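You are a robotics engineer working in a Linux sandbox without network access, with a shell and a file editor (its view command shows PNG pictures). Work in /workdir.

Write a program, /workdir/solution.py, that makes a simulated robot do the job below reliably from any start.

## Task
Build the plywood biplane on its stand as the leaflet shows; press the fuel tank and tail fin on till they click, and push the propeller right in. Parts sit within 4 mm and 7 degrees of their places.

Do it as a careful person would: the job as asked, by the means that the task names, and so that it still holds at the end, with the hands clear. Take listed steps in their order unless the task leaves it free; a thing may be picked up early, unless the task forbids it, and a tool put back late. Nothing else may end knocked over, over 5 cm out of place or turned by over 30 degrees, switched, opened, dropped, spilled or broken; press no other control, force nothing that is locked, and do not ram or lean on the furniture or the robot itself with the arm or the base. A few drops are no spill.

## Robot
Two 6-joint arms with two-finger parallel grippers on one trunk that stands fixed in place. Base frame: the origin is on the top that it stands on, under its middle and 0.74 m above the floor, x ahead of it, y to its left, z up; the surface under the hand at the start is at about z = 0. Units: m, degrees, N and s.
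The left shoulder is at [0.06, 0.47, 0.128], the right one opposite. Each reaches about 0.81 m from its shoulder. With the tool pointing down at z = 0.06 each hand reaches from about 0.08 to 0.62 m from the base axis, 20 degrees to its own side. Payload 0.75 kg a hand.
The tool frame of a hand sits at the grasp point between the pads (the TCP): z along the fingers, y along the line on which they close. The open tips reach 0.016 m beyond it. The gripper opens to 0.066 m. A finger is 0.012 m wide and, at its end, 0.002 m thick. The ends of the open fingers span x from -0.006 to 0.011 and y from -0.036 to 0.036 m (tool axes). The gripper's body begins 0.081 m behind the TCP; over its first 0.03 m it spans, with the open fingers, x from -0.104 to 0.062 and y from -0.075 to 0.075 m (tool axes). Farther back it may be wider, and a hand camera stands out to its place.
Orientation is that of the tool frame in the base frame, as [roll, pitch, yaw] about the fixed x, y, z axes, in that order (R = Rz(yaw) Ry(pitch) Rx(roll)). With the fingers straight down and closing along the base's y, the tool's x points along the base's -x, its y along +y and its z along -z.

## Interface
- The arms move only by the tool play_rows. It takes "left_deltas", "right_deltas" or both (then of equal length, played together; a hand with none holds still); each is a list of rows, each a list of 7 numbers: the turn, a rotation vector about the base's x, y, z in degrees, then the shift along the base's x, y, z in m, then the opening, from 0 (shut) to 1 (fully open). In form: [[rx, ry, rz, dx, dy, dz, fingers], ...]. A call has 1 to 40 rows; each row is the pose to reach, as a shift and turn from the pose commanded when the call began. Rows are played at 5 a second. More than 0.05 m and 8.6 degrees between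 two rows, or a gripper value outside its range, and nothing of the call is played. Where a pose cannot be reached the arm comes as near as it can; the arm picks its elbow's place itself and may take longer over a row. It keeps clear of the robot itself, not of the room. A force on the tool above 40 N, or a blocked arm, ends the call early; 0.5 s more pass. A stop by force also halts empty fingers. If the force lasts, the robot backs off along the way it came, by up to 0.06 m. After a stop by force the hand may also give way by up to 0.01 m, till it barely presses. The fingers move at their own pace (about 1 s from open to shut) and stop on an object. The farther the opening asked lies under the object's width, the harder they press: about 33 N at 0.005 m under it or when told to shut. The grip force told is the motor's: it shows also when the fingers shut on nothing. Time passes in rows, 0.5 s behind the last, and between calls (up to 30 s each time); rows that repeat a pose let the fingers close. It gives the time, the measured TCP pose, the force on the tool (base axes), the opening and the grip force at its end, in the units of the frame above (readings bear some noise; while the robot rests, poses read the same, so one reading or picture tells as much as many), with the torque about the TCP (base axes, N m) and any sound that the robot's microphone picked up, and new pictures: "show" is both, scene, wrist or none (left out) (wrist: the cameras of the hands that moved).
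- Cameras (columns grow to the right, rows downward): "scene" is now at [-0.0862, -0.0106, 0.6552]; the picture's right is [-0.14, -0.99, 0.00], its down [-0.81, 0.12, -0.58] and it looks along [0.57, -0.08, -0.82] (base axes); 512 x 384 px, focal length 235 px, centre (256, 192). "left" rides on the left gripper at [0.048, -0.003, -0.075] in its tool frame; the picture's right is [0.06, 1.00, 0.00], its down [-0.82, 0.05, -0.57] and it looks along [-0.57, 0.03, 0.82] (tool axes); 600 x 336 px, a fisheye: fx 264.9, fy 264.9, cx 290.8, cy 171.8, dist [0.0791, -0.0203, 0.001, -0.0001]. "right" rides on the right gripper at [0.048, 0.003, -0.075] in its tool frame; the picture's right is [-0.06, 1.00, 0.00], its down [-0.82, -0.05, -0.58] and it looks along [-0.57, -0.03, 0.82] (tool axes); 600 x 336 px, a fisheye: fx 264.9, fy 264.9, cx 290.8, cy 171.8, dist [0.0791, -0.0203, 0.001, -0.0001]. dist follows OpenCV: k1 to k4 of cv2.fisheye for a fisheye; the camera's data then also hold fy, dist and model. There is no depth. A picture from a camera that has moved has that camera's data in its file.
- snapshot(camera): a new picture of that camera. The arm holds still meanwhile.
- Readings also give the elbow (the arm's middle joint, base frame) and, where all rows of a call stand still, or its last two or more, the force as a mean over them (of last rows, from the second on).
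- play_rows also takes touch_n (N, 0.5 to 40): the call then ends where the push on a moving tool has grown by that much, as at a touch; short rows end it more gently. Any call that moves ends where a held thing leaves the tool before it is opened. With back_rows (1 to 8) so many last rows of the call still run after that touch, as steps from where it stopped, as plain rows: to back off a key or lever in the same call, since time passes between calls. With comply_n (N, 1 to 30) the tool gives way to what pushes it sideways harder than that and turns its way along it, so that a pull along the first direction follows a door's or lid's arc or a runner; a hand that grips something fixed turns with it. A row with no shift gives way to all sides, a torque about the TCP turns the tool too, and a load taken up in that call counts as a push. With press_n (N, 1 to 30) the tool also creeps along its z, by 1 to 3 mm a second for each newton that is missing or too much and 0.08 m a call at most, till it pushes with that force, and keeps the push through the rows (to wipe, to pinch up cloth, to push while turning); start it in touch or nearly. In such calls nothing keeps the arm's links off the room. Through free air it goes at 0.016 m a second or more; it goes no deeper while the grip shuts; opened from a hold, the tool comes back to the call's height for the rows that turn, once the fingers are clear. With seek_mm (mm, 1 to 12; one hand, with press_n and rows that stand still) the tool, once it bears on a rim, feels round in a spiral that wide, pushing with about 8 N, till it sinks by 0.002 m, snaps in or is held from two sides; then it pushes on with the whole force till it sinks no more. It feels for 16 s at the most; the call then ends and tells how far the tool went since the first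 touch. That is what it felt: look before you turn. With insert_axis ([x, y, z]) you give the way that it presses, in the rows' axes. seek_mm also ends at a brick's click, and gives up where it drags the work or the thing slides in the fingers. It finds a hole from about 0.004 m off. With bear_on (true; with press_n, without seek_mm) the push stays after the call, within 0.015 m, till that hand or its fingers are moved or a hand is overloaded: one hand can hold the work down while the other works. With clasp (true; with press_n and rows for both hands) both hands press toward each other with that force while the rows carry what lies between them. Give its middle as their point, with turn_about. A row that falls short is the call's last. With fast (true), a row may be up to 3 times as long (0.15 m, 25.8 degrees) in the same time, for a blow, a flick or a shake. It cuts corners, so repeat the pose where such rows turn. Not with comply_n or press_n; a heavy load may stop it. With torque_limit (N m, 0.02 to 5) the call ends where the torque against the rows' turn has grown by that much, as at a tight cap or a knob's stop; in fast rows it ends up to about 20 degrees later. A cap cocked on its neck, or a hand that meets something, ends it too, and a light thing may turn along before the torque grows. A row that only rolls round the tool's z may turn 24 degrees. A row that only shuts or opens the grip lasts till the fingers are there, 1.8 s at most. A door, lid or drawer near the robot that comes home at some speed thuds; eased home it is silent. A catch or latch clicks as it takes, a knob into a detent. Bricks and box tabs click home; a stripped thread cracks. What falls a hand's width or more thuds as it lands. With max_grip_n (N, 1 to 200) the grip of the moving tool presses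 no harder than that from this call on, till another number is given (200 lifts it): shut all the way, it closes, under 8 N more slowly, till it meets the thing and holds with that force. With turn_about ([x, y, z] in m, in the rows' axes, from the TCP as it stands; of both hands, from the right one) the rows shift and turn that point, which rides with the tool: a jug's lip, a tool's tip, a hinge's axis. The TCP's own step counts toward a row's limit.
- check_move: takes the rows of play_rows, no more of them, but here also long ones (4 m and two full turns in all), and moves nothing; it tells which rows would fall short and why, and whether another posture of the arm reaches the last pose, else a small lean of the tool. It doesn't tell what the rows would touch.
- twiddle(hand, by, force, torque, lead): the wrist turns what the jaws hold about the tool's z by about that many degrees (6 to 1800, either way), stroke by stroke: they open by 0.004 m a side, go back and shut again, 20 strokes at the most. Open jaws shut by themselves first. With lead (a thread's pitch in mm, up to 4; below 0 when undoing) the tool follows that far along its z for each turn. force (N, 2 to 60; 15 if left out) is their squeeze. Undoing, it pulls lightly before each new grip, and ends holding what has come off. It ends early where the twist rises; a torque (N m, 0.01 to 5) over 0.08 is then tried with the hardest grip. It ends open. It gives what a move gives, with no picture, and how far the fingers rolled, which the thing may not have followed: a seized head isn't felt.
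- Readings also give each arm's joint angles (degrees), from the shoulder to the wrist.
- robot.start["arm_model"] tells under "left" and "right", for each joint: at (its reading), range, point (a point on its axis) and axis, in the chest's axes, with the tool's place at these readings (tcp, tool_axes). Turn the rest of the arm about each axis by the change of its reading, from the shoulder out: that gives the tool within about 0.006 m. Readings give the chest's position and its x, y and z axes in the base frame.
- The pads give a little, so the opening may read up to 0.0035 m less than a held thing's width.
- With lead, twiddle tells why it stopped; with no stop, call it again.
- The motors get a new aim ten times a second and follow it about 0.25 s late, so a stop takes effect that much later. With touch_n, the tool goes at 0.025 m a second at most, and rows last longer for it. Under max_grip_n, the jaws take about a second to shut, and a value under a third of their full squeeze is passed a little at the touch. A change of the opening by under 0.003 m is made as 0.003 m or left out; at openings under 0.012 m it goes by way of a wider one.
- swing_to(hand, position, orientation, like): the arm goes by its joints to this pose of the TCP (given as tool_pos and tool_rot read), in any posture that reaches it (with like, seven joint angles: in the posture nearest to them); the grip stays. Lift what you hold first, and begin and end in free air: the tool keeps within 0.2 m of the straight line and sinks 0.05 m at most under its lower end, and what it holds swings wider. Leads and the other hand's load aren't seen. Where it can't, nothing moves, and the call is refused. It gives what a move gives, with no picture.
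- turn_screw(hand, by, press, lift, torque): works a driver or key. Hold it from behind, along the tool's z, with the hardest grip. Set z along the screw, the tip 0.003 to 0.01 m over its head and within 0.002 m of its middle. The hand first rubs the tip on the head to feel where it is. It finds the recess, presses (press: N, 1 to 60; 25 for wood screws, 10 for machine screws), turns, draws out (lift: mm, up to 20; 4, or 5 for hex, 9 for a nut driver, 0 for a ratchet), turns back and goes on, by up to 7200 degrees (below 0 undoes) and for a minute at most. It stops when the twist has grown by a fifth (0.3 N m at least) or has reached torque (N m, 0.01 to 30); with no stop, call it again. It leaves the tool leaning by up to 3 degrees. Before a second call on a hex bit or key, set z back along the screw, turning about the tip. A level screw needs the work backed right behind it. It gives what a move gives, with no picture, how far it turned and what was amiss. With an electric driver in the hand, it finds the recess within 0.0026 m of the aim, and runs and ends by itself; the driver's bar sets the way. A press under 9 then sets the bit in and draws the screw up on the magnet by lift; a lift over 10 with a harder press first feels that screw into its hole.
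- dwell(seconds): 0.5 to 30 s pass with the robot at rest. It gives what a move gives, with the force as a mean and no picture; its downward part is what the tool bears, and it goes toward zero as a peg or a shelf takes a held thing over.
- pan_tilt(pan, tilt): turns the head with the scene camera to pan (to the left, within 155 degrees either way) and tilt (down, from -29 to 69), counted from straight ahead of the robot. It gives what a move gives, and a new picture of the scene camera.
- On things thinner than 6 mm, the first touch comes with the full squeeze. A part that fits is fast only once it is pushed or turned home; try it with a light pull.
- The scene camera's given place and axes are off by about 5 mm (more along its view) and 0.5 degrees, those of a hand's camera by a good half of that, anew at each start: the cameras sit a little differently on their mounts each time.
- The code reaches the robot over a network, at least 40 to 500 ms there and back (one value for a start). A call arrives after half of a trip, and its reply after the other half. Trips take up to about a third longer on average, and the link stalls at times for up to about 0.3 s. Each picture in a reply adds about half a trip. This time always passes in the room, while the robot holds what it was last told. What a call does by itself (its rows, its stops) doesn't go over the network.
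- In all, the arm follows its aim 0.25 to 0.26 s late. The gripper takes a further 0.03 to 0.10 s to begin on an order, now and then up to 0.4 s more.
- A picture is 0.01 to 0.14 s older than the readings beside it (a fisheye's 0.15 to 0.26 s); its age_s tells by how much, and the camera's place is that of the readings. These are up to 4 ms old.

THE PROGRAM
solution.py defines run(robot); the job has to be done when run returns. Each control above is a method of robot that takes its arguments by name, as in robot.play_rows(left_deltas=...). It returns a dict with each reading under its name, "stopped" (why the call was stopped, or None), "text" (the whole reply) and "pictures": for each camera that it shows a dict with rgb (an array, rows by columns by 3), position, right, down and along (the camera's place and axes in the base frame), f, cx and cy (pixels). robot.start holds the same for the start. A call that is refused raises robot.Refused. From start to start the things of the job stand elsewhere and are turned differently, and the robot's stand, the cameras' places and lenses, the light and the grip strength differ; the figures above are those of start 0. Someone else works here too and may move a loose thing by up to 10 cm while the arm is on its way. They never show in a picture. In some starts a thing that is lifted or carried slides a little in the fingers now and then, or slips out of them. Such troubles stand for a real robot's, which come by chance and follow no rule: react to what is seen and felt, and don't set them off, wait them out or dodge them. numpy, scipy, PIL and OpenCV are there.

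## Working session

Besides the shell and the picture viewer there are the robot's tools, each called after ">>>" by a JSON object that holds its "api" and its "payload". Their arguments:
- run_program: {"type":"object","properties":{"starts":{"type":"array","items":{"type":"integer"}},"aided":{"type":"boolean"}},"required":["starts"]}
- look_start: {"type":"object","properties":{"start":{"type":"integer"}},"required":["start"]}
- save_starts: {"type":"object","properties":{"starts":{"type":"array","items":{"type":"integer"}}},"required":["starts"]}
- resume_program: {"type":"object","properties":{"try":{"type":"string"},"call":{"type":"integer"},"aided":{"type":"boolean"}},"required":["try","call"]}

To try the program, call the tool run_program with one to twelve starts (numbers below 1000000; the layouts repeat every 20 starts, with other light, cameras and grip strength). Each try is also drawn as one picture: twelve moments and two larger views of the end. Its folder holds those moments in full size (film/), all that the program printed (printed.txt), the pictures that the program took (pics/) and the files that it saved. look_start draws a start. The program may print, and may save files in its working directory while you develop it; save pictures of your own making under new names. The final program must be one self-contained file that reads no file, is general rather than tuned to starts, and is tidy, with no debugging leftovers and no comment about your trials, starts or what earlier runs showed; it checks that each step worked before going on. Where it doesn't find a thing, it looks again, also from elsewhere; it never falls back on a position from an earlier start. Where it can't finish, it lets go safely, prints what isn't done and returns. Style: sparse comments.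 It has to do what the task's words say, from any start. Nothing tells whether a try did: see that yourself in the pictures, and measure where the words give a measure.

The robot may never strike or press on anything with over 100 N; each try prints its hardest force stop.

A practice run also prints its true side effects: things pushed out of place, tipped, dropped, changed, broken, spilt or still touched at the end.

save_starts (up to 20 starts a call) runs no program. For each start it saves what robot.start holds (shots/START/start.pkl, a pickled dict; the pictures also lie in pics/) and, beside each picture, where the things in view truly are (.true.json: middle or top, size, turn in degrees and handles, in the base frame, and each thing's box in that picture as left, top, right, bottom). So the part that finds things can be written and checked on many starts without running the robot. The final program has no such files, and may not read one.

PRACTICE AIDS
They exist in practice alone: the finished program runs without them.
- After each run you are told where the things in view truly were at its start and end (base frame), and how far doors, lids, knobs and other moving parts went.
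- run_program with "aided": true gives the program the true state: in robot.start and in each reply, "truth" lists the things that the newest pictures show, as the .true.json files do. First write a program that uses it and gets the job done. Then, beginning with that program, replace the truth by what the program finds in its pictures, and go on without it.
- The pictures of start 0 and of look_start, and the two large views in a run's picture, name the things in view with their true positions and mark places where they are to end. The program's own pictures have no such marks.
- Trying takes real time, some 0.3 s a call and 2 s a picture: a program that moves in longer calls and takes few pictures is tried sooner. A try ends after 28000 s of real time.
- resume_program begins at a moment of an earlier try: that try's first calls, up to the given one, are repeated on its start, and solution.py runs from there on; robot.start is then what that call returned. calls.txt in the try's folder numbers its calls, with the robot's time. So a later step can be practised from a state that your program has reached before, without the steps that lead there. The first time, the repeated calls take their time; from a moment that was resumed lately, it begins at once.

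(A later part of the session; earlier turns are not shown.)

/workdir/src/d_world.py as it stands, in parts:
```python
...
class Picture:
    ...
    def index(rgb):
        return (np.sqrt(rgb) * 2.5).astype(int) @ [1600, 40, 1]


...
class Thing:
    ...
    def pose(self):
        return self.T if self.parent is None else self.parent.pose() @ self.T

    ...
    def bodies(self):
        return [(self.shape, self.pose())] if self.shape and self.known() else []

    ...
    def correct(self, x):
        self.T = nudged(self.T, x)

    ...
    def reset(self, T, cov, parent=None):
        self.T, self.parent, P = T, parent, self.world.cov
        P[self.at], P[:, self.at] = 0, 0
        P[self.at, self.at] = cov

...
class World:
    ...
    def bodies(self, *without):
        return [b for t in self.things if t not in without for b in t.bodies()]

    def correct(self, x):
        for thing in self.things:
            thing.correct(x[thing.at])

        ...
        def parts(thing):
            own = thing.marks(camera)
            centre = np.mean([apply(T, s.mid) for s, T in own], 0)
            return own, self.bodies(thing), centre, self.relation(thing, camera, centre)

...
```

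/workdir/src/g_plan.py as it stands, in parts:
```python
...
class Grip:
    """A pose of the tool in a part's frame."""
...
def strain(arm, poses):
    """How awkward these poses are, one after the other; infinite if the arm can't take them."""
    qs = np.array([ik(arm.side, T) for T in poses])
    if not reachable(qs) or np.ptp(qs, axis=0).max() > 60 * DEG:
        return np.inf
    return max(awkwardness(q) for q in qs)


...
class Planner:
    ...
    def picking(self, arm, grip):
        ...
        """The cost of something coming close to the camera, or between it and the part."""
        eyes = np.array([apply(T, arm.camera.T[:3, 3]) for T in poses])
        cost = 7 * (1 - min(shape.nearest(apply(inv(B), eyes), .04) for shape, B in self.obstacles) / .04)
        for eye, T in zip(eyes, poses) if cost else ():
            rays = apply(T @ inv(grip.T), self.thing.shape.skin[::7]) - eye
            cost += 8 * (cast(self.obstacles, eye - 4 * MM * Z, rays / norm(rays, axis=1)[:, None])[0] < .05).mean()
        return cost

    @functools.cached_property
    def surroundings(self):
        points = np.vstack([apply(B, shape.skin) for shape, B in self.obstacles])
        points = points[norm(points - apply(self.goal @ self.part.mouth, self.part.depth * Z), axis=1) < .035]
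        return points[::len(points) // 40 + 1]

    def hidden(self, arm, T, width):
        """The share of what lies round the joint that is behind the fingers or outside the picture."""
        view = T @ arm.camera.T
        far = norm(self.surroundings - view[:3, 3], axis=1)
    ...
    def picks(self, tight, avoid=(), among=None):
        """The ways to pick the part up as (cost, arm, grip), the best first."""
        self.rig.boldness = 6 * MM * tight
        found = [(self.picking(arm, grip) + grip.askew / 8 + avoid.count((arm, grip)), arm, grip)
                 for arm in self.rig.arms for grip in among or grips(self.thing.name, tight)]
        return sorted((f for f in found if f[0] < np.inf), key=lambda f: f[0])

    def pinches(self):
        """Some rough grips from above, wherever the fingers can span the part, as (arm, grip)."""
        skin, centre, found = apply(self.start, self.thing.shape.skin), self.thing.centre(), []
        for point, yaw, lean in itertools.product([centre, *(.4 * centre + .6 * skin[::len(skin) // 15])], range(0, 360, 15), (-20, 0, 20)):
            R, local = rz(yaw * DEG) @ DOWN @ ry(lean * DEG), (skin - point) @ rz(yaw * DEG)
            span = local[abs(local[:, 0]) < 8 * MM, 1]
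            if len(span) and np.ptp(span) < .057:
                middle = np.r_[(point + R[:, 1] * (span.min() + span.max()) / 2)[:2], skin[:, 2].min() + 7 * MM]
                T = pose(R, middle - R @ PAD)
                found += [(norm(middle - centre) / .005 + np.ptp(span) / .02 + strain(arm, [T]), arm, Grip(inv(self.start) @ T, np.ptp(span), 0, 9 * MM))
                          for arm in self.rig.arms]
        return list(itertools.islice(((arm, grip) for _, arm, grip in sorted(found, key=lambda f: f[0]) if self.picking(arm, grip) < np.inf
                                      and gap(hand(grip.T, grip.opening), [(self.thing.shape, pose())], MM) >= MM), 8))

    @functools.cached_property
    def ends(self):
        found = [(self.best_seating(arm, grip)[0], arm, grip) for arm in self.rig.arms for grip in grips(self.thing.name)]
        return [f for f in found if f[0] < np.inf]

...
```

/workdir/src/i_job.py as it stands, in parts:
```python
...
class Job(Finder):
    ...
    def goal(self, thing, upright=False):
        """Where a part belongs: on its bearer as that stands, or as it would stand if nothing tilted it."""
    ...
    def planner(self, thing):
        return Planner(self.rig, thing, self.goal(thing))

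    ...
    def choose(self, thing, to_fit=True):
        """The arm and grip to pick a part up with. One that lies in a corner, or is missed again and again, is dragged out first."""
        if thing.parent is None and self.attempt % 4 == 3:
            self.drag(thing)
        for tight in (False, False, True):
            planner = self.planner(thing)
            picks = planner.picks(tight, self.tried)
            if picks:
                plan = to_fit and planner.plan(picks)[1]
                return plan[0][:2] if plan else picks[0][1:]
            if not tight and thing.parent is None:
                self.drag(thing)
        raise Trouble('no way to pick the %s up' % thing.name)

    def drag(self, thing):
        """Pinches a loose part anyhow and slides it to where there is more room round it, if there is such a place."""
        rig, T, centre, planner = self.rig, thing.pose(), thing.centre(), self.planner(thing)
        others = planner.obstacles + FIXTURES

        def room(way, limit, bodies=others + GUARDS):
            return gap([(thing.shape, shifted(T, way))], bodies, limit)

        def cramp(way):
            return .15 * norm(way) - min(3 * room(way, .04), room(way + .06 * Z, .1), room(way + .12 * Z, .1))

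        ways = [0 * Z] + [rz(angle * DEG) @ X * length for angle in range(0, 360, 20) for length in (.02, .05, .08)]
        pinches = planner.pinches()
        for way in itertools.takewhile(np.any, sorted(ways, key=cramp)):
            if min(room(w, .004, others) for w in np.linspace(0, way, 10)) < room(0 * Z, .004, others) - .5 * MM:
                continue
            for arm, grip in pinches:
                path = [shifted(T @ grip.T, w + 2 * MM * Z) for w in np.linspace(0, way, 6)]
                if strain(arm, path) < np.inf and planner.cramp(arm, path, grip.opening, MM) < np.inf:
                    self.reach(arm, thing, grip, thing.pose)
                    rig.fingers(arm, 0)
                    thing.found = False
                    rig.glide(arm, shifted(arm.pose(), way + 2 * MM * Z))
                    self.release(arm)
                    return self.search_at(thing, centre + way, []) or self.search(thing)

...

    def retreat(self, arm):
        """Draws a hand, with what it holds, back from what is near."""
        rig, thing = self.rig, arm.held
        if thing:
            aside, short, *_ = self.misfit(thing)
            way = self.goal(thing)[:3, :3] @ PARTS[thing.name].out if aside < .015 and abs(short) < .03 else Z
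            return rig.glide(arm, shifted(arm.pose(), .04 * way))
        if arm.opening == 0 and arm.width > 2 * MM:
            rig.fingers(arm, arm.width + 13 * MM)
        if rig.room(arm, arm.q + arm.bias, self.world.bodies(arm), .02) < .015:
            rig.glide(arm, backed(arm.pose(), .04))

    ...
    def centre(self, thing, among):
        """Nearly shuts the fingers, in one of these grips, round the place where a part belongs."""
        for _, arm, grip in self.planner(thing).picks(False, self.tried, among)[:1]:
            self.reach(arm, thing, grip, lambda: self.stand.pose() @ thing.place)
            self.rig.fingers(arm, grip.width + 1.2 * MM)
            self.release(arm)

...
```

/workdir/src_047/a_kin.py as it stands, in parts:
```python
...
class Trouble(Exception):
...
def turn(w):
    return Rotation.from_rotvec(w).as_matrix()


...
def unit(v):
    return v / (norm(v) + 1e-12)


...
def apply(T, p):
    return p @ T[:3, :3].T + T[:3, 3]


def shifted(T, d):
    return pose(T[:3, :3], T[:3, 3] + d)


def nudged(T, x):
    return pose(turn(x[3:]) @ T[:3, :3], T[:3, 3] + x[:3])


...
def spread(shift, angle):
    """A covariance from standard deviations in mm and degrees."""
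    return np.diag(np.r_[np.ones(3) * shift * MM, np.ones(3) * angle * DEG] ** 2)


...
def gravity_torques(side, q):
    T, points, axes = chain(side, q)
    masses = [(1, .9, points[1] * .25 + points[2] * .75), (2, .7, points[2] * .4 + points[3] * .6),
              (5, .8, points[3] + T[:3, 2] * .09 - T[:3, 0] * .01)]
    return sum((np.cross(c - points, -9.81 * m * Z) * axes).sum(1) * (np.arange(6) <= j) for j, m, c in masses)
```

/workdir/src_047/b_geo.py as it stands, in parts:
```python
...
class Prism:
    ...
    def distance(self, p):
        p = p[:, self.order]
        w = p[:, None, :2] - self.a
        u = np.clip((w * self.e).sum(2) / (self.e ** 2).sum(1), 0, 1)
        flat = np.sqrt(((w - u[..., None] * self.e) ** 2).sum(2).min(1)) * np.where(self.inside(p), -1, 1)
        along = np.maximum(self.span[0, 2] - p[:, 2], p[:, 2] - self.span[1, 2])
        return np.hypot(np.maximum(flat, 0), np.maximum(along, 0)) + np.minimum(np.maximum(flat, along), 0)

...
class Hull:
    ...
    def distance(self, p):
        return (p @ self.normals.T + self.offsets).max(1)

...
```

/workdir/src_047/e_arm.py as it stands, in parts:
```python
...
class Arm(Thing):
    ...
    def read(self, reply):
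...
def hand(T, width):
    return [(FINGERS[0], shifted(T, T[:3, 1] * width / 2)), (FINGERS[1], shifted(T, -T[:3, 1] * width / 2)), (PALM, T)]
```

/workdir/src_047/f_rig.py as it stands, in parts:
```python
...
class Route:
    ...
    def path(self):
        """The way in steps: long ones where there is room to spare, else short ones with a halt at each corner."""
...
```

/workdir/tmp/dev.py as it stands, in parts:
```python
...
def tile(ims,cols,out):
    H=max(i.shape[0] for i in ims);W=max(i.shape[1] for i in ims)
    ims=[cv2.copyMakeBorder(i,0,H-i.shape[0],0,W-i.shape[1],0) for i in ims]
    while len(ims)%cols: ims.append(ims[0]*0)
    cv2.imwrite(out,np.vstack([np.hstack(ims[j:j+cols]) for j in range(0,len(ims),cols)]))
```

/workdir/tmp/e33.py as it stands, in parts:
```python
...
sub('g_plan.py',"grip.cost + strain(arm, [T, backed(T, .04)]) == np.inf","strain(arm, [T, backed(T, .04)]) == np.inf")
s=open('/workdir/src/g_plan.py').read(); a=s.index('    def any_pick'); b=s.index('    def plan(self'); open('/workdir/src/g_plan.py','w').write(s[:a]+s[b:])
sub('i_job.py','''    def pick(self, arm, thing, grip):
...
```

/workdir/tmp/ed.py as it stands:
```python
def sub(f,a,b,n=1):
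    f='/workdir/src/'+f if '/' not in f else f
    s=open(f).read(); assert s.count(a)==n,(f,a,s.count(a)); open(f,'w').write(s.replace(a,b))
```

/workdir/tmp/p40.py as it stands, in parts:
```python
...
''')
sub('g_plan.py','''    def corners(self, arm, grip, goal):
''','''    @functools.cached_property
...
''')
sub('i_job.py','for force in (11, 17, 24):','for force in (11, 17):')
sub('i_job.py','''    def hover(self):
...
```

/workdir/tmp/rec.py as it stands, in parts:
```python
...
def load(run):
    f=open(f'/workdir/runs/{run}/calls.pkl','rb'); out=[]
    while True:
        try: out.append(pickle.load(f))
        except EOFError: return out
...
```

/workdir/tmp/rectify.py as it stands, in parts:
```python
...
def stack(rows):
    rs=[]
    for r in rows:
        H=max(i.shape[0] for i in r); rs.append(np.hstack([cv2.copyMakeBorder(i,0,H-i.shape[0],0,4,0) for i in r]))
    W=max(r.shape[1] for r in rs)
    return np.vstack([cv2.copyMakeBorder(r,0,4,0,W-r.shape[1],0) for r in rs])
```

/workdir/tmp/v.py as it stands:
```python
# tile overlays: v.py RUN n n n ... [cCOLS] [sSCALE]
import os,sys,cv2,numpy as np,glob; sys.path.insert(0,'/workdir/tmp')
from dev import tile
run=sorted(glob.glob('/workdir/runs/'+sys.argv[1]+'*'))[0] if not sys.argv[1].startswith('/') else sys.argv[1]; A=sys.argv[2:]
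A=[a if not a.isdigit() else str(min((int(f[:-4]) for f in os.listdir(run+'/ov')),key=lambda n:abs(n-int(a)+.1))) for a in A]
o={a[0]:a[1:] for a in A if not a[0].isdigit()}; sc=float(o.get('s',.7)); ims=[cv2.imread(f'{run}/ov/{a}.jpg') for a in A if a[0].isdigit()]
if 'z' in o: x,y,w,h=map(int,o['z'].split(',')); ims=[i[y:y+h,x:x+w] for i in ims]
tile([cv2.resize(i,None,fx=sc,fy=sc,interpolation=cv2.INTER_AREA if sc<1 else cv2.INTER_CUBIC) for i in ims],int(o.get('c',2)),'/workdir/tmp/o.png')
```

```bash
cd /workdir; sed -n '1,160p' src/b_geo.py | grep -v '^$' | head -150; python3 -c "import mujoco" 2>&1 | tail -1
```

```text
from a_kin import *
# ---------------------------------------------------------------- shapes
# name: colour when lit from above beside the mat's, and the range of its shades
COLOURS = {'mat': ((109, 135, 112), .45, 1.35), 'edge': ((128, 86, 56), .3, 1.6), 'ply': ((208, 182, 138), .33, 1.5),
           'grey': ((165, 157, 150), .5, 1.45), 'green': ((112, 175, 104), .35, 1.4), 'yellow': ((212, 159, 48), .55, 1.5),
           'red': ((159, 53, 42), .4, 1.5), 'white': ((232, 224, 212), .42, 1.5), 'blue': ((74, 118, 172), .25, 1.5),
           'dark': ((66, 61, 58), .15, 1.6), 'brass': ((150, 112, 45), .3, 1.8)}
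MATERIALS = list(COLOURS)
MAT, DARK, GREY, WHITE = map(MATERIALS.index, ('mat', 'dark', 'grey', 'white'))
class Prism:
    """An outline with holes (in mm), drawn out along an axis. Quiet ones only hide and block."""
    def __init__(self, axis, lo, hi, rings, cap, side='edge', quiet=False):
        self.order = {'x': [1, 2, 0], 'y': [0, 2, 1], 'z': [0, 1, 2]}[axis]
        self.back, self.quiet, self.rings = np.argsort(self.order), quiet, []
        for k, ring in enumerate(rings):
            p = np.array(ring, float) * MM
            area = np.sum(p[:, 0] * np.roll(p[:, 1], -1) - p[:, 1] * np.roll(p[:, 0], -1))
            self.rings.append(p if (area > 0) == (k == 0) else p[::-1])
        self.a = np.vstack(self.rings)
        self.e = np.vstack([np.roll(p, -1, 0) - p for p in self.rings])
        self.n = np.c_[self.e[:, ::-1] * [1, -1] / norm(self.e, axis=1)[:, None], np.zeros(len(self.e))]
        self.span = np.array([[*self.a.min(0), lo * MM], [*self.a.max(0), hi * MM]])
        self.box = self.span[:, self.back]
        self.normals = np.vstack([self.n, -Z, Z])[:, self.back]
        self.materials = np.array([MATERIALS.index(m) for m in [side] * len(self.n) + [cap] * 2])
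    def inside(self, p):
        y = p[:, 1:2] - self.a[:, 1]
        crossed = (y >= 0) != (y >= self.e[:, 1])
        return (crossed & (p[:, :1] < self.a[:, 0] + y * self.e[:, 0] / (self.e[:, 1] + 1e-15))).sum(1) % 2 == 1
    def hit(self, o, d):
        """Distance and face for rays from o along d."""
        o, d = o[self.order], d[:, self.order] + 1e-12
        near, far = np.sort((self.span[:, 2:] - o[2]) / d[:, 2], axis=0)
        w = self.a - o[:2]
        facing = d[:, :1] * self.e[:, 1] - d[:, 1:2] * self.e[:, 0] + 1e-18
        t = (w[:, 0] * self.e[:, 1] - w[:, 1] * self.e[:, 0]) / facing
        u = (w[:, 0] * d[:, 1:2] - w[:, 1] * d[:, :1]) / facing
        t[(facing > 0) | (u < 0) | (u > 1) | (t < np.maximum(near, 0)[:, None]) | (t > far[:, None])] = np.inf
        cap = (near > 0) & self.inside(o[:2] + d[:, :2] * near[:, None])
        return np.where(cap, near, t.min(1)), np.where(cap, len(self.n) + (d[:, 2] < 0), t.argmin(1))
    def distance(self, p):
        p = p[:, self.order]
        w = p[:, None, :2] - self.a
        u = np.clip((w * self.e).sum(2) / (self.e ** 2).sum(1), 0, 1)
        flat = np.sqrt(((w - u[..., None] * self.e) ** 2).sum(2).min(1)) * np.where(self.inside(p), -1, 1)
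        along = np.maximum(self.span[0, 2] - p[:, 2], p[:, 2] - self.span[1, 2])
        return np.hypot(np.maximum(flat, 0), np.maximum(along, 0)) + np.minimum(np.maximum(flat, along), 0)
    def edges(self):
        """Rows of start, end and the normals of the two faces that meet there."""
        rows, k, (lo, hi) = [], 0, self.span[:, 2]
        for ring in self.rings:
            n = self.n[k:k + len(ring)]
            k += len(ring)
            for i, (p, q) in enumerate(zip(ring, np.roll(ring, -1, 0))):
                rows += [[[*p, lo], [*q, lo], n[i], -Z], [[*p, hi], [*q, hi], n[i], Z], [[*p, lo], [*p, hi], n[i], n[i - 1]]]
        return np.array(rows)[:, :, self.back]
class Hull:
    """The convex body round some points (in mm)."""
    def __init__(self, points, material, quiet=True):
        self.hull, self.quiet = ConvexHull(np.array(points, float) * MM), quiet
        planes = np.unique(self.hull.equations.round(7), axis=0)
        self.normals, self.offsets = planes[:, :3], planes[:, 3]
        self.materials = np.full(len(planes), MATERIALS.index(material))
        self.box = np.array([self.hull.min_bound, self.hull.max_bound])
    def hit(self, o, d):
        facing = d @ self.normals.T + 1e-15
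        t = -(self.normals @ o + self.offsets) / facing
        enter, leave = np.where(facing < 0, t, -np.inf), np.where(facing > 0, t, np.inf).min(1)
        near = enter.max(1)
        return np.where((near > 0) & (near < leave), near, np.inf), enter.argmax(1)
    def distance(self, p):
        return (p @ self.normals.T + self.offsets).max(1)
    def edges(self):
        h, n = self.hull, self.hull.equations[:, :3]
        return np.array([[*h.points[np.delete(h.simplices[i], k)], n[i], n[j]]
                         for i, row in enumerate(h.neighbors) for k, j in enumerate(row) if i < j and n[i] @ n[j] < .9999])
def along_edges(lines, step):
    length = norm(lines[:, 1] - lines[:, 0], axis=1)
    count = np.maximum(np.round(length / step), 1).astype(int)
    which = np.repeat(np.arange(len(count)), count)
    u = np.concatenate([(np.arange(c) + .5) / c for c in count])[:, None]
    return which, lines[which, 0] * (1 - u) + lines[which, 1] * u, (length / count)[which]
class Shape:
    def __init__(self, *pieces, step=4 * MM):
        self.pieces = pieces
        self.boxes = np.array([p.box for p in pieces])
        self.lo, self.hi = self.boxes[:, 0].min(0), self.boxes[:, 1].max(0)
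        self.mid, self.radius = (self.lo + self.hi) / 2, norm(self.hi - self.lo) / 2
        self.materials, self.area = np.unique(np.concatenate([p.materials for p in pieces])), np.prod(np.sort(self.hi - self.lo)[1:])
        lines = np.vstack([p.edges() for p in pieces])
        self.corners = np.unique(lines[:, :2].reshape(-1, 3), axis=0)
        self.skin = np.vstack([self.corners, along_edges(lines[norm(lines[:, 1] - lines[:, 0], axis=1) > step * 1.2], step)[1]])
        shown = np.concatenate([np.full(len(p.edges()), not p.quiet) for p in pieces])
        self.lines = lines[shown] if shown.any() else lines[:1]
        self.line, self.p, self.gap = along_edges(self.lines, 1.2 * MM)
        a, b, self.n1, self.n2 = self.lines[self.line].transpose(1, 0, 2)
        self.t = (b - a) / norm(b - a, axis=1)[:, None]
        self.crease = (self.n1 * self.n2).sum(1) < .75
    def nearest(self, p, limit):
        """The least distance of the points, if it is under the limit."""
        p = p[((p > self.lo - limit) & (p < self.hi + limit)).all(1)]
        for piece in self.pieces if len(p) else ():
            near = p[((p > piece.box[0] - max(limit, 0)) & (p < piece.box[1] + max(limit, 0))).all(1)]
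            if len(near):
                limit = min(limit, piece.distance(near).min())
        return limit
def gap(first, second, limit):
    """The least distance between two lists of (shape, pose), if it is under the limit."""
    for a, A in first:
        centre = apply(A, a.mid)
        for b, B in second:
            local = (centre - B[:3, 3]) @ B[:3, :3]
            if norm(np.maximum(np.maximum(b.lo - local, local - b.hi), 0)) < a.radius + limit:
                M = inv(B) @ A
                limit = a.nearest(apply(inv(M), b.skin), b.nearest(apply(M, a.skin), limit))
    return limit
def cast(bodies, o, d, floor=True):
    """First hits of rays on (shape, pose) pairs or the table: distance, body, material, normal."""
    t = np.where((d[:, 2] < -1e-3) & floor, -o[2] / np.minimum(d[:, 2], -1e-3), 9.)
    body, material, normal = np.full(len(d), -1), np.full(len(d), MAT), np.tile(Z, (len(d), 1))
    for i, (shape, T) in enumerate(bodies):
        c = apply(T, shape.mid) - o
        some = np.flatnonzero(c @ c - np.maximum(d @ c, 0) ** 2 < shape.radius ** 2)
        if not len(some):
            continue
        start, way = (o - T[:3, 3]) @ T[:3, :3], d[some] @ T[:3, :3]
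        over = np.ascontiguousarray(1 / (way.T + 1e-12))
        for piece in shape.pieces:
            t0, t1 = (piece.box - start)[..., None] * over
            k = np.flatnonzero(np.maximum(np.minimum(t0, t1).max(0), 0) < np.minimum(np.maximum(t0, t1).min(0), t[some]) + 1e-9)
            if len(k):
                far, f = piece.hit(start, way[k])
                first = far < t[some[k]]
                k, f = some[k[first]], f[first]
                t[k], body[k] = far[first], i
                material[k], normal[k] = piece.materials[f], piece.normals[f] @ T[:3, :3].T
    return t, body, material, normal
```

```bash
cd /tmp/w; export OMP_NUM_THREADS=1; cat > /workdir/tmp/drops.py <<'E'
# drops.py SEED N : settle random drops in recorded scenes -> tmp/drops_SEED.pkl
import sys,glob,pickle,time; sys.path[:0]=['/workdir/src','/workdir/tmp']
from i_job import *
from scipy.optimize import nnls
def loadjob(p):
    job=pickle.load(open(p,'rb'))[1]
    for t in job.world.things: t.shape=SHAPES.get(t.name)
    if 'leaflet' in job.furniture: job.leaflet=job.furniture.pop('leaflet')
    for a in job.rig.arms: a.q=PARKED[a.side].copy(); a.load=gravity_torques(a.side,a.q); a.correct(0)
    job.attempt=0; job.tried=[]
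    return job
def sdf(s,p): return np.min([q.distance(p) for q in s.pieces],0)
def contacts(s,p,lim):
    m=((p>s.lo-lim)&(p<s.hi+lim)).all(1); k=np.flatnonzero(m)
    if not len(k): return k,np.zeros(0),np.zeros((0,3))
    d=sdf(s,p[k]); k,d=k[d<lim],d[d<lim]
    if not len(k): return k,d,np.zeros((0,3))
    n=np.stack([sdf(s,p[k]+1e-5*e)-d for e in np.eye(3)],1); return k,d,n/(norm(n,axis=1)[:,None]+1e-12)
@functools.cache
def com(name):
    s=SHAPES[name]; p=np.random.default_rng(0).uniform(s.lo,s.hi,(4000,3)); return p[sdf(s,p)<0].mean(0)
def settle(name,T,obst):
    s=SHAPES[name]; r=s.radius*.55; step=2*MM
    while gap([(s,T)],obst,.012)>.011 and apply(T,s.corners)[:,2].min()>.011: T=shifted(T,-.008*Z)
    calm=0
    for it in range(400):
        P=apply(T,s.skin); c=apply(T,com(name)); low=P[:,2]<3*MM; pts=[P[low]]; ds=[P[low,2]]; ns=[np.tile(Z,(low.sum(),1))]
        for b,B in obst:
            if norm(apply(B,b.mid)-c)>b.radius+s.radius*1.3: continue
            k,d,n=contacts(b,apply(inv(B),P),3*MM); pts.append(P[k]); ds.append(d); ns.append(n@B[:3,:3].T)
            Q=apply(B,b.skin); k,d,n=contacts(s,apply(inv(T),Q),3*MM); pts.append(Q[k]); ds.append(d); ns.append(-n@T[:3,:3].T)
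        p,d,n=np.vstack(pts)-c,np.concatenate(ds),np.vstack(ns); M=np.diag([1,1,1,r*r,r*r,r*r]); g=np.r_[0,0,-step,0,0,0]
        if len(d)>150: k=np.argsort(d)[:150]; p,d,n=p[k],d[k],n[k]
        if len(d):
            # friction cone, mu .5
            t1=np.cross(n,[.3,.5,.81]); t1/=norm(t1,axis=1)[:,None]+1e-12; t2=np.cross(n,t1)
            N=np.vstack([n+.45*t for t in (t1,-t1,t2,-t2)]); J=np.c_[N,np.cross(np.tile(p,(4,1)),N)]; dd=np.tile(np.maximum(d,-.3*MM),4)
            A=J/np.sqrt(np.diag(M)); h=-(dd+A@g)
            E=np.vstack([A.T,h[None]*1e3]); u=nnls(E,np.r_[np.zeros(6),1],maxiter=5000)[0]; res=E@u-np.r_[np.zeros(6),1]
            x=g+(-res[:6]/res[6]*1e-3 if abs(res[6])>1e-9 else -g)
        else: x=g
        x=x*min(1,1.3*step/(norm(x)+1e-12)); v=x/np.sqrt(np.diag(M)); T=nudged(pose(p=c),v)@pose(p=-c)@T
        calm=calm+1 if norm(x)<.03*MM else 0
        if calm>3: break
    return T,it
if __name__=='__main__':
    rng=np.random.default_rng(int(sys.argv[1])); out=[]
    runs=sorted(r for r in glob.glob('/workdir/runs/04[679]_*') if glob.glob(r+'/state_9.pkl'))
    while len(out)<int(sys.argv[2]):
        k=int(rng.integers(10)); p='%s/state_%d.pkl'%(rng.choice(runs),k); job=loadjob(p); t=job.parts[k]
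        if not t.found: continue
        u=rng.uniform(0,1); a,b=t.centre(),apply(job.goal(t),t.shape.mid); spot=a+(b-a)*u+rng.normal(size=3)*.025; spot[2]=.3
        R=turn(rng.normal(size=3)*.5)@(t.pose() if u<.5 else job.goal(t))[:3,:3]; obst=job.world.bodies(t,*job.rig.arms)+FEET
        T,it=settle(t.name,pose(R,spot-R@t.shape.mid),obst)
        if gap([(t.shape,T)],obst,.01)<-MM: continue
        out.append((p,k,T,it))
    pickle.dump(out,open('/workdir/tmp/drops_%s.pkl'%sys.argv[1],'wb')); print(np.percentile([o[3] for o in out],[50,90,100]))
E
time (python3 /workdir/tmp/drops.py 1 200 & python3 /workdir/tmp/drops.py 2 200; wait)
```

```text
[ 68.5 223.1 399. ]
[ 79.5 197.8 399. ]
real	0m47.861s
user	1m16.666s
sys	0m4.010s
```

```bash
cd /tmp/w; export OMP_NUM_THREADS=1; cat > /workdir/tmp/drops2.py <<'E'
import sys; sys.path[:0]=['/workdir/tmp']
from drops import *
class Go(BaseException): pass
def reach(s,arm,thing,grip,where): raise Go(arm,grip,sys._getframe(1).f_locals.get('way'))
Job.reach=reach
def judge(p,k,T):
    job=loadjob(p); t=job.parts[k]; t.reset(T,spread(1,1)); tag=''
    for _ in range(3):
        P=job.planner(t)
        if P.picks(False): return tag+'A'
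        try: job.drag(t); break
        except Go as g: t.T=shifted(t.T,g.args[2]); tag+='d'
    if P.picks(True): return tag+'T'
    return tag+('P' if P.pinches() else '-')
if __name__=='__main__':
    only=pickle.load(open('/workdir/tmp/res_%s.pkl'%sys.argv[1],'rb')) if len(sys.argv)>2 else None; res=[]
    for i,(p,k,T,it) in enumerate(pickle.load(open('/workdir/tmp/drops_%s.pkl'%sys.argv[1],'rb'))):
        if only and only[i]=='A': continue
        t0=time.time(); r=judge(p,k,T); res.append(r)
        if r!='A': print(sys.argv[1],i,p[14:26],STEPS[k],r,(apply(T,SHAPES[STEPS[k]].mid)*1e3).round(),T[2,:3].round(1),'%.0fs'%(time.time()-t0),flush=True)
    if not only: pickle.dump(res,open('/workdir/tmp/res_%s.pkl'%sys.argv[1],'wb'))
E
time (python3 /workdir/tmp/drops2.py 1 > d1.txt & python3 /workdir/tmp/drops2.py 2 > d2.txt; wait); cat d1.txt d2.txt | awk '{for(i=4;i<8;i++) if($i ~ /^d*[ATP-]$/) c[$i]++} END{for(k in c) print k,c[k]}'; cat d1.txt d2.txt | grep -E ' d*[P-] '
```

```text
P 2
dT 1
ddA 1
- 8
T 8
dddT 1
ddT 2
dA 13
dP 1
1 42 046_start246 fin - [277. 139.  21.] [-0. -0.  1.] 7s
1 67 046_start242 tailplane - [265.  56.  63.] [-0.9 -0.3  0.3] 11s
1 110 049_start298 fin - [355.  98.  26.] [-1.   0.  -0.2] 7s
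1 149 047_start254 undercarriage P [309.  63.  36.] [ 0.  -1.   0.2] 1s
1 193 046_start255 tank - [292. -62.  30.] [-1.  0.  0.] 10s
2 39 049_start286 tailplane P [292. 364.  24.] [-0.1  0.1  1. ] 1s
2 71 049_start285 fin - [294. -29.  41.] [-0. -0.  1.] 10s
2 95 049_start298 strut - [288. -14.   3.] [-1.  0. -0.] 6s
2 168 046_start244 fin - [264. -22.  27.] [ 1.   0.  -0.2] 11s
2 180 047_start275 fuselage dP [ 343. -126.    9.] [ 1.  0. -0.] 2s
2 185 046_start250 fin - [336. -61.  26.] [ 1.   0.  -0.2] 7s
real	1m57.979s
user	3m45.132s
sys	0m2.838s
```

```bash
cd /workdir/tmp; export OMP_NUM_THREADS=1; python3 - <<'E'
from ed import sub
s=open('/workdir/src/g_plan.py').read()
a=s.index('    def pinches(self):'); b=s.index('    @functools.cached_property\n    def ends')
sub('g_plan.py',s[a:b],'''    def pinches(self):
        """Some rough grips, wherever the fingers can span the part, as (arm, grip)."""
        skin, centre, found = apply(self.start, self.thing.shape.skin), self.thing.centre(), []
        for point, yaw in itertools.product([centre, *(.2 * centre + .8 * skin[::len(skin) // 24])], np.arange(0, 360, 15) * DEG):
            local = (skin - point) @ rz(yaw)
            halves = [local[abs(local[:, 0] - x) < 4 * MM] for x in (-4 * MM, 4 * MM)]
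            if all(map(len, halves)):
                lows, highs = np.array([h.min(0) for h in halves]), np.array([h.max(0) for h in halves])
                span, skew = highs[:, 1].max() - lows[:, 1].min(), np.ptp(lows[:, 1]) + np.ptp(highs[:, 1])
                middle = point + rz(yaw) @ [0, lows[:, 1].min() + span / 2, lows[:, 2].min() + 7 * MM]
                for arm, lean in itertools.product(self.rig.arms, range(-60, 61, 20)) if span < .057 else ():
                    T = pose(rz(yaw) @ DOWN @ ry(lean * DEG), middle) @ pose(p=-PAD)
                    cost = norm(middle - centre) / .01 + span / .02 + skew / .002 + abs(lean) / 30 + strain(arm, [T])
                    found.append((cost, arm, Grip(inv(self.start) @ T, span, 20, 9 * MM, 12)))
        return list(itertools.islice(((arm, grip) for _, arm, grip in sorted(found, key=lambda f: f[0]) if self.picking(arm, grip) < np.inf
                                      and gap(hand(grip.T, grip.opening), [(self.thing.shape, pose())], MM) >= MM), 12))

''',1)
E
cd /tmp/w; time (python3 /workdir/tmp/drops2.py 1 x > e1.txt & python3 /workdir/tmp/drops2.py 2 x > e2.txt; wait); cat e1.txt e2.txt; cat > /workdir/tmp/t61.py <<'E'
import sys; sys.path[:0]=['/workdir/tmp']
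from drops import *
job=pickle.load(open('/workdir/tmp/j297.pkl','rb'))
for t in job.world.things: t.shape=SHAPES.get(t.name)
P=job.planner(job.fuselage); t0=time.time()
print([(a.side,round(g.width*1e3),(apply(g.T,PAD)*1e3).round().tolist(),g.T[:3,1].round(1).tolist()) for a,g in P.pinches()],time.time()-t0)
E
python3 /workdir/tmp/t61.py
```

```text
1 3 049_start299 tailplane dA [178.  35.   3.] [0. 0. 1.] 1s
1 14 049_start285 propeller dA [336. -78.  59.] [0.9 0.1 0.4] 5s
1 29 049_start299 propeller ddT [383. -94.  15.] [-0.1  0.8 -0.6] 4s
1 30 047_start243 tank dA [155. 343.   6.] [ 0. -0.  1.] 3s
1 38 047_start266 tailplane dA [385.  91.  26.] [-0.3 -0.8  0.6] 5s
1 40 046_start246 propeller ddA [218. -13.  15.] [-0.1  0.8  0.6] 7s
1 42 046_start246 fin ddA [277. 139.  21.] [-0. -0.  1.] 16s
1 58 049_start282 propeller dA [328. 141.  16.] [-0.   0.8  0.6] 6s
1 67 046_start242 tailplane dA [265.  56.  63.] [-0.9 -0.3  0.3] 9s
1 82 047_start275 fin dT [351.  43.  14.] [ 0.5 -0.9  0. ] 4s
1 87 049_start299 fin dA [217. 128.  16.] [0.9 0.  0.4] 1s
1 92 047_start275 tailplane dA [320.  40.  18.] [0.4 0.2 0.9] 3s
1 110 049_start298 fin dA [355.  98.  26.] [-1.   0.  -0.2] 4s
1 115 047_start266 propeller dA [214.  27.  37.] [0. 1. 0.] 4s
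1 124 047_start252 fin dA [234. 134.   6.] [ 1.  -0.  -0.2] 3s
1 149 047_start254 undercarriage P [309.  63.  36.] [ 0.  -1.   0.2] 1s
1 175 049_start299 undercarriage dA [  81. -150.   16.] [-0.  -1.   0.2] 0s
1 177 049_start282 tailplane dA [204. 507.  23.] [0.2 0.1 1. ] 2s
1 193 046_start255 tank dA [292. -62.  30.] [-1.  0.  0.] 9s
2 14 049_start294 propeller ddT [409. -39.  15.] [-0.1  0.8  0.6] 5s
2 18 047_start252 lower wing T [272.  70.  38.] [-0.   0.8  0.7] 3s
2 39 049_start286 tailplane P [292. 364.  24.] [-0.1  0.1  1. ] 2s
2 64 047_start251 propeller T [ 261. -320.   31.] [-0.1  0.8  0.6] 1s
2 71 049_start285 fin dA [294. -29.  41.] [-0. -0.  1.] 10s
2 84 047_start247 fin dA [238. 103.  10.] [ 0.6  0.7 -0.5] 3s
2 95 049_start298 strut - [288. -14.   3.] [-1.  0. -0.] 16s
2 137 046_start253 strut dA [371.  -2.  28.] [0.7 0.3 0.7] 9s
2 140 049_start286 strut dA [260. -58.  13.] [-0.9  0.2 -0.2] 3s
2 160 046_start249 upper wing T [358.  48.  13.] [-0.  -0.4  0.9] 3s
2 168 046_start244 fin P [264. -22.  27.] [ 1.   0.  -0.2] 15s
2 171 046_start245 propeller dA [ 269. -147.   15.] [-0.1  0.7  0.7] 3s
2 176 047_start279 tailplane dddT [201.  33.  14.] [ 0.  -0.7  0.7] 3s
2 180 047_start275 fuselage dP [ 343. -126.    9.] [ 1.  0. -0.] 3s
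2 181 046_start248 tank dA [349.  45.  26.] [-0. -0.  1.] 5s
2 184 047_start268 tank dA [263.  63.  10.] [ 1. -0. -0.] 8s
2 185 046_start250 fin - [336. -61.  26.] [ 1.   0.  -0.2] 24s
2 192 047_start275 strut dA [252.   6.  69.] [ 1. -0.  0.] 3s
[('right', 29, [4.0, 24.0, 20.0], [-0.2, -0.4, 0.9]), ('right', 30, [4.0, 21.0, 20.0], [-0.1, -0.1, 1.0]), ('right', 30, [4.0, 21.0, 19.0], [-0.1, -0.1, 1.0]), ('right', 29, [4.0, 20.0, 19.0], [-0.2, -0.4, 0.9]), ('right', 29, [4.0, 24.0, 20.0], [0.2, 0.4, -0.9]), ('right', 31, [4.0, 22.0, 18.0], [-0.1, 0.1, 1.0]), ('right', 34, [4.0, 17.0, 17.0], [-0.1, 0.1, 1.0]), ('right', 29, [4.0, 20.0, 19.0], [0.2, 0.4, -0.9]), ('right', 26, [5.0, 34.0, 18.0], [-0.1, 0.1, 1.0]), ('right', 26, [5.0, 32.0, 21.0], [-0.1, -0.1, 1.0]), ('right', 20, [4.0, 46.0, 18.0], [-0.1, 0.1, 1.0]), ('right', 16, [4.0, 52.0, 21.0], [-0.1, -0.1, 1.0])] 0.2950918674468994
real	1m57.836s
user	3m22.033s
sys	0m0.719s
```

```bash
cd /tmp/w; export OMP_NUM_THREADS=1; cat > /workdir/tmp/drops3.py <<'E'
import sys; sys.path[:0]=['/workdir/tmp']
from drops import *
for i,(p,k,T,it) in enumerate(pickle.load(open('/workdir/tmp/drops_%s.pkl'%sys.argv[1],'rb'))):
    job=loadjob(p); t=job.parts[k]; t.reset(T,spread(1,1)); P=job.planner(t)
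    if gap([(t.shape,shifted(T,.03*Z))],P.obstacles,.02)>=.02 and gap([(t.shape,shifted(T,.06*Z))],P.obstacles,.02)>=.02: continue
    picks=P.picks(False)
    if not picks: continue
    plan=P.plan(picks)[1]; arm,g=plan[0][:2] if plan else picks[0][1:]; A=T@g.T; back=-A[:3,2]
    def room(w): return min(job.rig.room(arm,ik(arm.side,shifted(A,w*d)),P.obstacles,.004,g.width,(t.shape,inv(g.T))) for d in (.005,.01,.02,.03,.04))
    r=[room(w)*1e3 for w in (Z,unit(Z+back),back)]
    if r[0]<-.7: print(sys.argv[1],i,STEPS[k],(apply(T,t.shape.mid)*1e3).round(),back.round(1),np.round(r,1),'best horizontal %.1f'%max(room(unit(rz(a*DEG)@X+Z*h))*1e3 for a in range(0,360,45) for h in (.3,1)),flush=True)
E
time (python3 /workdir/tmp/drops3.py 1 > f1.txt & python3 /workdir/tmp/drops3.py 2 > f2.txt; wait); cat f1.txt f2.txt
```

```text
1 4 strut [259. -34.  33.] [-0.4 -0.1  0.9] [-2.8 -2.8 -2.8] best horizontal 1.4
1 22 lower wing [364.   1.  37.] [ 0.1 -0.7  0.7] [-1.8 -0.4  1.1] best horizontal 1.4
1 23 tailplane [378.  48.  32.] [ 0.1 -0.8  0.5] [-8.5 -5.5 -5.9] best horizontal -4.3
1 27 propeller [ 251. -170.   30.] [-0.7 -0.1  0.7] [-2.   3.1  3.5] best horizontal 3.5
1 31 upper wing [333.  78.  21.] [-0.1  0.3  1. ] [-2.2 -2.4 -2.5] best horizontal 3.5
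1 35 propeller [277. -72. 110.] [-0.8  0.6 -0. ] [-8.2 -2.9 -0.6] best horizontal 0.4
1 59 strut [ 218. -111.   16.] [-0.8 -0.3  0.6] [-2.9 -3.   3. ] best horizontal 3.5
1 78 strut [362. -91.  18.] [0.2 0.1 1. ] [-2.7 -2.4  0.4] best horizontal 3.5
1 93 lower wing [311. 107.  36.] [-0.1  0.7  0.7] [-2.2 -0.4  1.4] best horizontal 1.7
1 188 strut [265. -58.  18.] [-0.3 -0.4  0.9] [-2.7  1.7  4. ] best horizontal 3.5
2 13 fuselage [ 248. -180.   36.] [ 0.3 -0.   0.9] [-3.4 -5.7 -8.7] best horizontal 1.6
2 61 strut [241. -29.  28.] [-0.4 -0.7  0.6] [-3.6  1.4  2.8] best horizontal 2.6
2 93 fin [361.  31.  27.] [0.2 0.6 0.8] [-1.7  2.2  4. ] best horizontal 3.5
2 141 strut [ 304. -284.   19.] [-0.  0.  1.] [-1.3 -1.2 -1.2] best horizontal 2.5
2 155 strut [243.  -6.   3.] [ 0.2 -0.5  0.9] [-3.7 -0.4  0.5] best horizontal 0.6
2 182 strut [ 261. -148.   18.] [-0.9 -0.   0.5] [-2.8  4.   2.5] best horizontal 3.5
2 197 strut [ 210. -309.   19.] [ 0.3 -0.4  0.9] [-3.8 -4.3 -4.3] best horizontal -0.0
real	1m39.215s
user	3m3.307s
sys	0m3.866s
```

```bash
cd /workdir/tmp; export OMP_NUM_THREADS=1; python3 - <<'E'
from ed import sub
sub('i_job.py','''        raise Trouble('no way to pick the %s up' % thing.name)

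    def drag''','''        pinches = planner.pinches()
        if not pinches:
            raise Trouble('no way to pick the %s up' % thing.name)
        return pinches[self.attempt % len(pinches)]

    def drag''',1)
sub('i_job.py','''if aside < .015 and abs(short) < .03 else Z
''','''if aside < .015 and abs(short) < .03 else self.way_up(arm)
''',1)
sub('i_job.py','''    def retreat(self, arm):
''','''    def way_up(self, arm):
        """Straight up, unless something overhangs what the hand holds."""
        others, load = self.world.bodies(arm, arm.held), (arm.held.shape, arm.held.T)

        def room(way, distances=(.005, .01, .02, .03, .04)):
            return min(self.rig.room(arm, ik(arm.side, shifted(arm.pose(), d * way)), others, .002, load=load) for d in distances)

        slanted = [unit(rz(angle * DEG) @ X + rise * Z) for rise in (1, .3) for angle in range(0, 360, 45)]
        return Z if room(Z, (.018, .03, .04)) > -MM else max([Z] + slanted, key=room)

    def retreat(self, arm):
''',1)
E
sed -n '/def choose/,/def pick(/p' ../src/i_job.py; cd /workdir; for r in 280 303; do grep -E 'TROUBLE| > |!!|identify|plan' runs/049_start$r/log.txt | awk '$1>215' | cut -c1-150 | head -40; done
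```

```text
    def choose(self, thing, to_fit=True):
        """The arm and grip to pick a part up with. One that lies in a corner, or is missed again and again, is dragged out first."""
        if thing.parent is None and self.attempt % 4 == 3:
            self.drag(thing)
        for tight in (False, False, True):
            planner = self.planner(thing)
            picks = planner.picks(tight, self.tried)
            if picks:
                plan = to_fit and planner.plan(picks)[1]
                return plan[0][:2] if plan else picks[0][1:]
            if not tight and thing.parent is None:
                self.drag(thing)
        pinches = planner.pinches()
        if not pinches:
            raise Trouble('no way to pick the %s up' % thing.name)
        return pinches[self.attempt % len(pinches)]

    def drag(self, thing):
        """Pinches a loose part anyhow and slides it to where there is more room round it, if there is such a place."""
        rig, T, centre, planner = self.rig, thing.pose(), thing.centre(), self.planner(thing)
        others = planner.obstacles + FIXTURES

        def room(way, limit, bodies=others + GUARDS):
            return gap([(thing.shape, shifted(T, way))], bodies, limit)

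        def cramp(way):
            return .15 * norm(way) - min(3 * room(way, .04), room(way + .06 * Z, .1), room(way + .12 * Z, .1))

        ways = [0 * Z] + [rz(angle * DEG) @ X * length for angle in range(0, 360, 20) for length in (.02, .05, .08)]
        pinches = planner.pinches()
        for way in itertools.takewhile(np.any, sorted(ways, key=cramp)):
            if min(room(w, .004, others) for w in np.linspace(0, way, 10)) < room(0 * Z, .004, others) - .5 * MM:
                continue
            for arm, grip in pinches:
                path = [shifted(T @ grip.T, w + 2 * MM * Z) for w in np.linspace(0, way, 6)]
                if strain(arm, path) < np.inf and planner.cramp(arm, path, grip.opening, MM) < np.inf:
                    self.reach(arm, thing, grip, thing.pose)
                    rig.fingers(arm, 0)
                    thing.found = False
                    rig.glide(arm, shifted(arm.pose(), way + 2 * MM * Z))
                    self.release(arm)
                    return self.search_at(thing, centre + way, []) or self.search(thing)

    def pick(self, thing, to_fit=True):
221 0  plan upper wing 0.0  [('left', 48, [-0.0, -0.0, 2.0], [-0.0, 0.0, -1.0])]
245 0  > press upper wing (6,)
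258 0  TROUBLE the upper wing is not home
258 0  > recover upper wing
261 0  plan upper wing 0.0  [('left', 48, [0.0, 0.0, 3.0], [0.0, 0.0, -1.0])]
273 0  plan upper wing 0.0  [('left', 48, [-1.0, 0.0, 3.0], [-0.0, -0.0, -1.0])]
301 0  plan tank 1.2  [('left', 20, [0.0, 0.0, 8.0], [0.0, 0.0, -1.0])]
312 0  plan tank 0.7  [('left', 20, [-0.0, 0.0, 9.0], [0.0, 0.0, -1.0])]
338 0  > press tank (12, 19, 26)
348 737   !! play_rows heard: snap
357 0  plan tailplane 11.5  [('left', 34, [0.0, 0.0, 5.0], [-0.5, 0.0, -0.9]), ('right', 6, [-28.0, 9.0, 3.0], [-0.3, -1.0, 0.0])]
365 782  took tailplane w 32.8 [ 0.5 -0.  -0.5 -0.1  0.  -0.1]
367 0  plan tailplane 4.6  [('left', 34, [0.0, -0.0, 5.0], [-0.5, 0.0, -0.9])]
391 0 DONE tailplane [ 1.7  0.2 -0.  -0.5  0.3 -0.7] clicks 1
395 0  > drag fin
409 0  identify fin False [ 437. -241.   20.] [ 0.49 -0.38 -0.78] z [-0.4 -0.5 -0.8]
409 0  identify fin False [ 437. -241.   20.] [ 0.49 -0.38 -0.78] z [-0.4 -0.5 -0.8]
409 0  > search fin
414 0  identify fin False [ 437. -241.   20.] [ 0.49 -0.38 -0.78] z [-0.4 -0.5 -0.8]
414 0  identify fin False [ 437. -241.   20.] [ 0.49 -0.38 -0.78] z [-0.4 -0.5 -0.8]
416 0  identify fin True [201. 178.  39.] [0.01 0.   1.  ] z [-0. -0.  1.]
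418 0  plan fin 1.2  [('left', 6, [0.0, 2.0, 22.0], [0.0, 0.0, -1.0])]
428 0  plan fin 0.6  [('left', 6, [0.0, 3.0, 22.0], [-0.0, -0.0, -1.0])]
451 0  > press fin (12, 19, 26)
462 1009   !! play_rows heard: snap
470 0  plan propeller 5.4  [('right', 6, [32.0, -8.0, 10.0], [0.3, 0.0, -1.0])]
481 0  plan propeller 5.3  [('right', 6, [32.0, -9.0, 10.0], [0.3, -0.0, -1.0])]
496 0  > withdraw propeller 
530 0  audit tailplane [-2.3  0.1  0.4  0.2 -0.   1.2]
221 0  plan upper wing 0.0  [('left', 48, [0.0, -0.0, 3.0], [-0.0, -0.0, -1.0])]
222 505   !! play_rows stopped in row 8 (left hand): the held thing left the tool; the commanded pose is now the measured one
222 505  TROUBLE a move ended early: stopped in row 8 (left hand): the held thing left the tool; the commanded pose is now the measured one
222 505  > recover upper wing
223 507  > search upper wing
229 0  identify upper wing True [387. 252.  12.] [-0.    0.37  0.93] z [ 0.3 -0.2  0.9]
231 0  plan upper wing 2.1  [('left', 48, [0.0, 0.0, 5.0], [0.3, 0.0, -1.0])]
239 550  TROUBLE the fingers did not close on the upper wing
239 550  > recover upper wing
241 555  > search upper wing
246 0  identify upper wing True [389. 252.  11.] [-0.    0.35  0.94] z [ 0.3 -0.2  0.9]
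248 0  plan upper wing 3.1  [('left', 48, [0.0, 0.0, 5.0], [0.3, 0.0, -1.0])]
256 596  TROUBLE the fingers did not close on the upper wing
256 596  > recover upper wing
261 0  > drag upper wing
261 0  plan upper wing 3.1  [('left', 48, [-25.0, 0.0, 5.0], [0.0, 0.0, -1.0])]
272 0  plan upper wing 1.8  [('left', 48, [-24.0, -0.0, 8.0], [0.0, 0.0, -1.0])]
273 632   !! play_rows stopped in row 9 (left hand): the held thing left the tool; the commanded pose is now the measured one
273 632  TROUBLE a move ended early: stopped in row 9 (left hand): the held thing left the tool; the commanded pose is now the measured one
273 632  > recover upper wing
274 634  > search upper wing
280 0  identify upper wing True [397. 267.  14.] [-0.08  0.11  0.99] z [ 0.1 -0.   1. ]
282 0  plan upper wing 1.3  [('left', 48, [0.0, 0.0, 3.0], [0.3, 0.0, -1.0])]
292 0  plan upper wing 0.2  [('left', 48, [-1.0, -0.0, 3.0], [0.3, -0.0, -1.0])]
318 0  > drag tank
332 0  identify tank True [125. 299.   8.] [-0.01  0.01  1.  ] z [0. 0. 1.]
336 0  plan tank 2.3  [('left', 20, [0.0, 0.0, 9.0], [0.0, 0.3, -1.0])]
348 0  plan tank 2.6  [('left', 20, [-0.0, -1.0, 5.0], [0.0, 0.3, -1.0])]
369 0  > press tank (12, 19, 26)
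377 878   !! play_rows heard: snap
384 0  plan tailplane 1.9  [('left', 34, [0.0, 0.0, 5.0], [0.0, 0.0, -1.0])]
393 912  took tailplane w 32.8 [-0.4 -0.  -0.4  0.1  0.2 -0.2]
395 0  plan tailplane 2.0  [('left', 34, [0.0, -0.0, 5.0], [-0.0, -0.0, -1.0])]
414 0 DONE tailplane [ 0.7 -0.3  0.3  0.   0.2 -0. ] clicks 1
417 0  plan fin 6.3  [('left', 28, [0.0, -1.0, 8.0], [-1.0, 0.0, 0.3]), ('right', 6, [0.0, 2.0, 22.0], [0.0, 0.0, -1.0])]
428 0  plan fin 5.1  [('left', 28, [-0.0, -1.0, 9.0], [-1.0, -0.0, 0.3]), ('right', 6, [0.0, 2.0, 22.0], [0.0, 0.0, -1.0])]
444 0  plan fin 1.2  [('right', 6, [-0.0, 0.0, 19.0], [-0.0, 0.0, -1.0])]
472 0  > press fin (12, 19, 26)
482 1107   !! play_rows heard: snap
492 0  plan propeller 6.5  [('right', 6, [-19.0, -8.0, 10.0], [0.5, 0.0, -0.9])]
```

```bash
cd /workdir; export OMP_NUM_THREADS=1; grep -E 'fin|leaflet' runs/049_start280/log.txt | awk '$1<420' | grep -v 'look.*[^*]fin:' | cut -c1-150 | head -30; n=$(grep 'identify fin True' runs/049_start280/log.txt | head -1 | awk '{print $1}'); python3 tmp/v.py 049_start280 $n $((n+3)) 395 398 400 409 c2 s0.8
```

```text
0 0  leaflet True [532. -34.]
43 0  > search fin
47 0  identify fin False [ 0.  0. 21.] [0. 0. 1.] z [0. 0. 1.]
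47 0  identify fin True [ 448. -244.   11.] [-0.65  0.69  0.31] z [ 0.6 -0.7  0.3]
49 0   look fusel:1.00/72 *fin:0.29/42
49 0  identify fin True [ 439. -242.   22.] [ 0.53 -0.48 -0.7 ] z [-0.6 -0.4 -0.7]
51 0   look stand:0.94/22 fusel:1.00/53 under:0.93/159 *fin:0.80/43
395 0   look stand:0.97/49 fusel:1.00/19 under:0.98/12 lower:0.89/25 *fin:0.55/44
395 0  > drag fin
398 0   look *stand:0.94/30 fusel:1.00/53 *fin:0.64/38
400 0   look *stand:0.66/13 fusel:1.00/61 *fin:0.69/47
409 0  identify fin False [ 437. -241.   20.] [ 0.49 -0.38 -0.78] z [-0.4 -0.5 -0.8]
409 0  identify fin False [ 437. -241.   20.] [ 0.49 -0.38 -0.78] z [-0.4 -0.5 -0.8]
409 0  > search fin
414 0  identify fin False [ 437. -241.   20.] [ 0.49 -0.38 -0.78] z [-0.4 -0.5 -0.8]
414 0  identify fin False [ 437. -241.   20.] [ 0.49 -0.38 -0.78] z [-0.4 -0.5 -0.8]
416 0  identify fin True [201. 178.  39.] [0.01 0.   1.  ] z [-0. -0.  1.]
418 0   look stand:0.93/125 wing :0.89/258 upper:0.57/19 *fin:0.81/111
418 0  plan fin 1.2  [('left', 6, [0.0, 2.0, 22.0], [0.0, 0.0, -1.0])]
```

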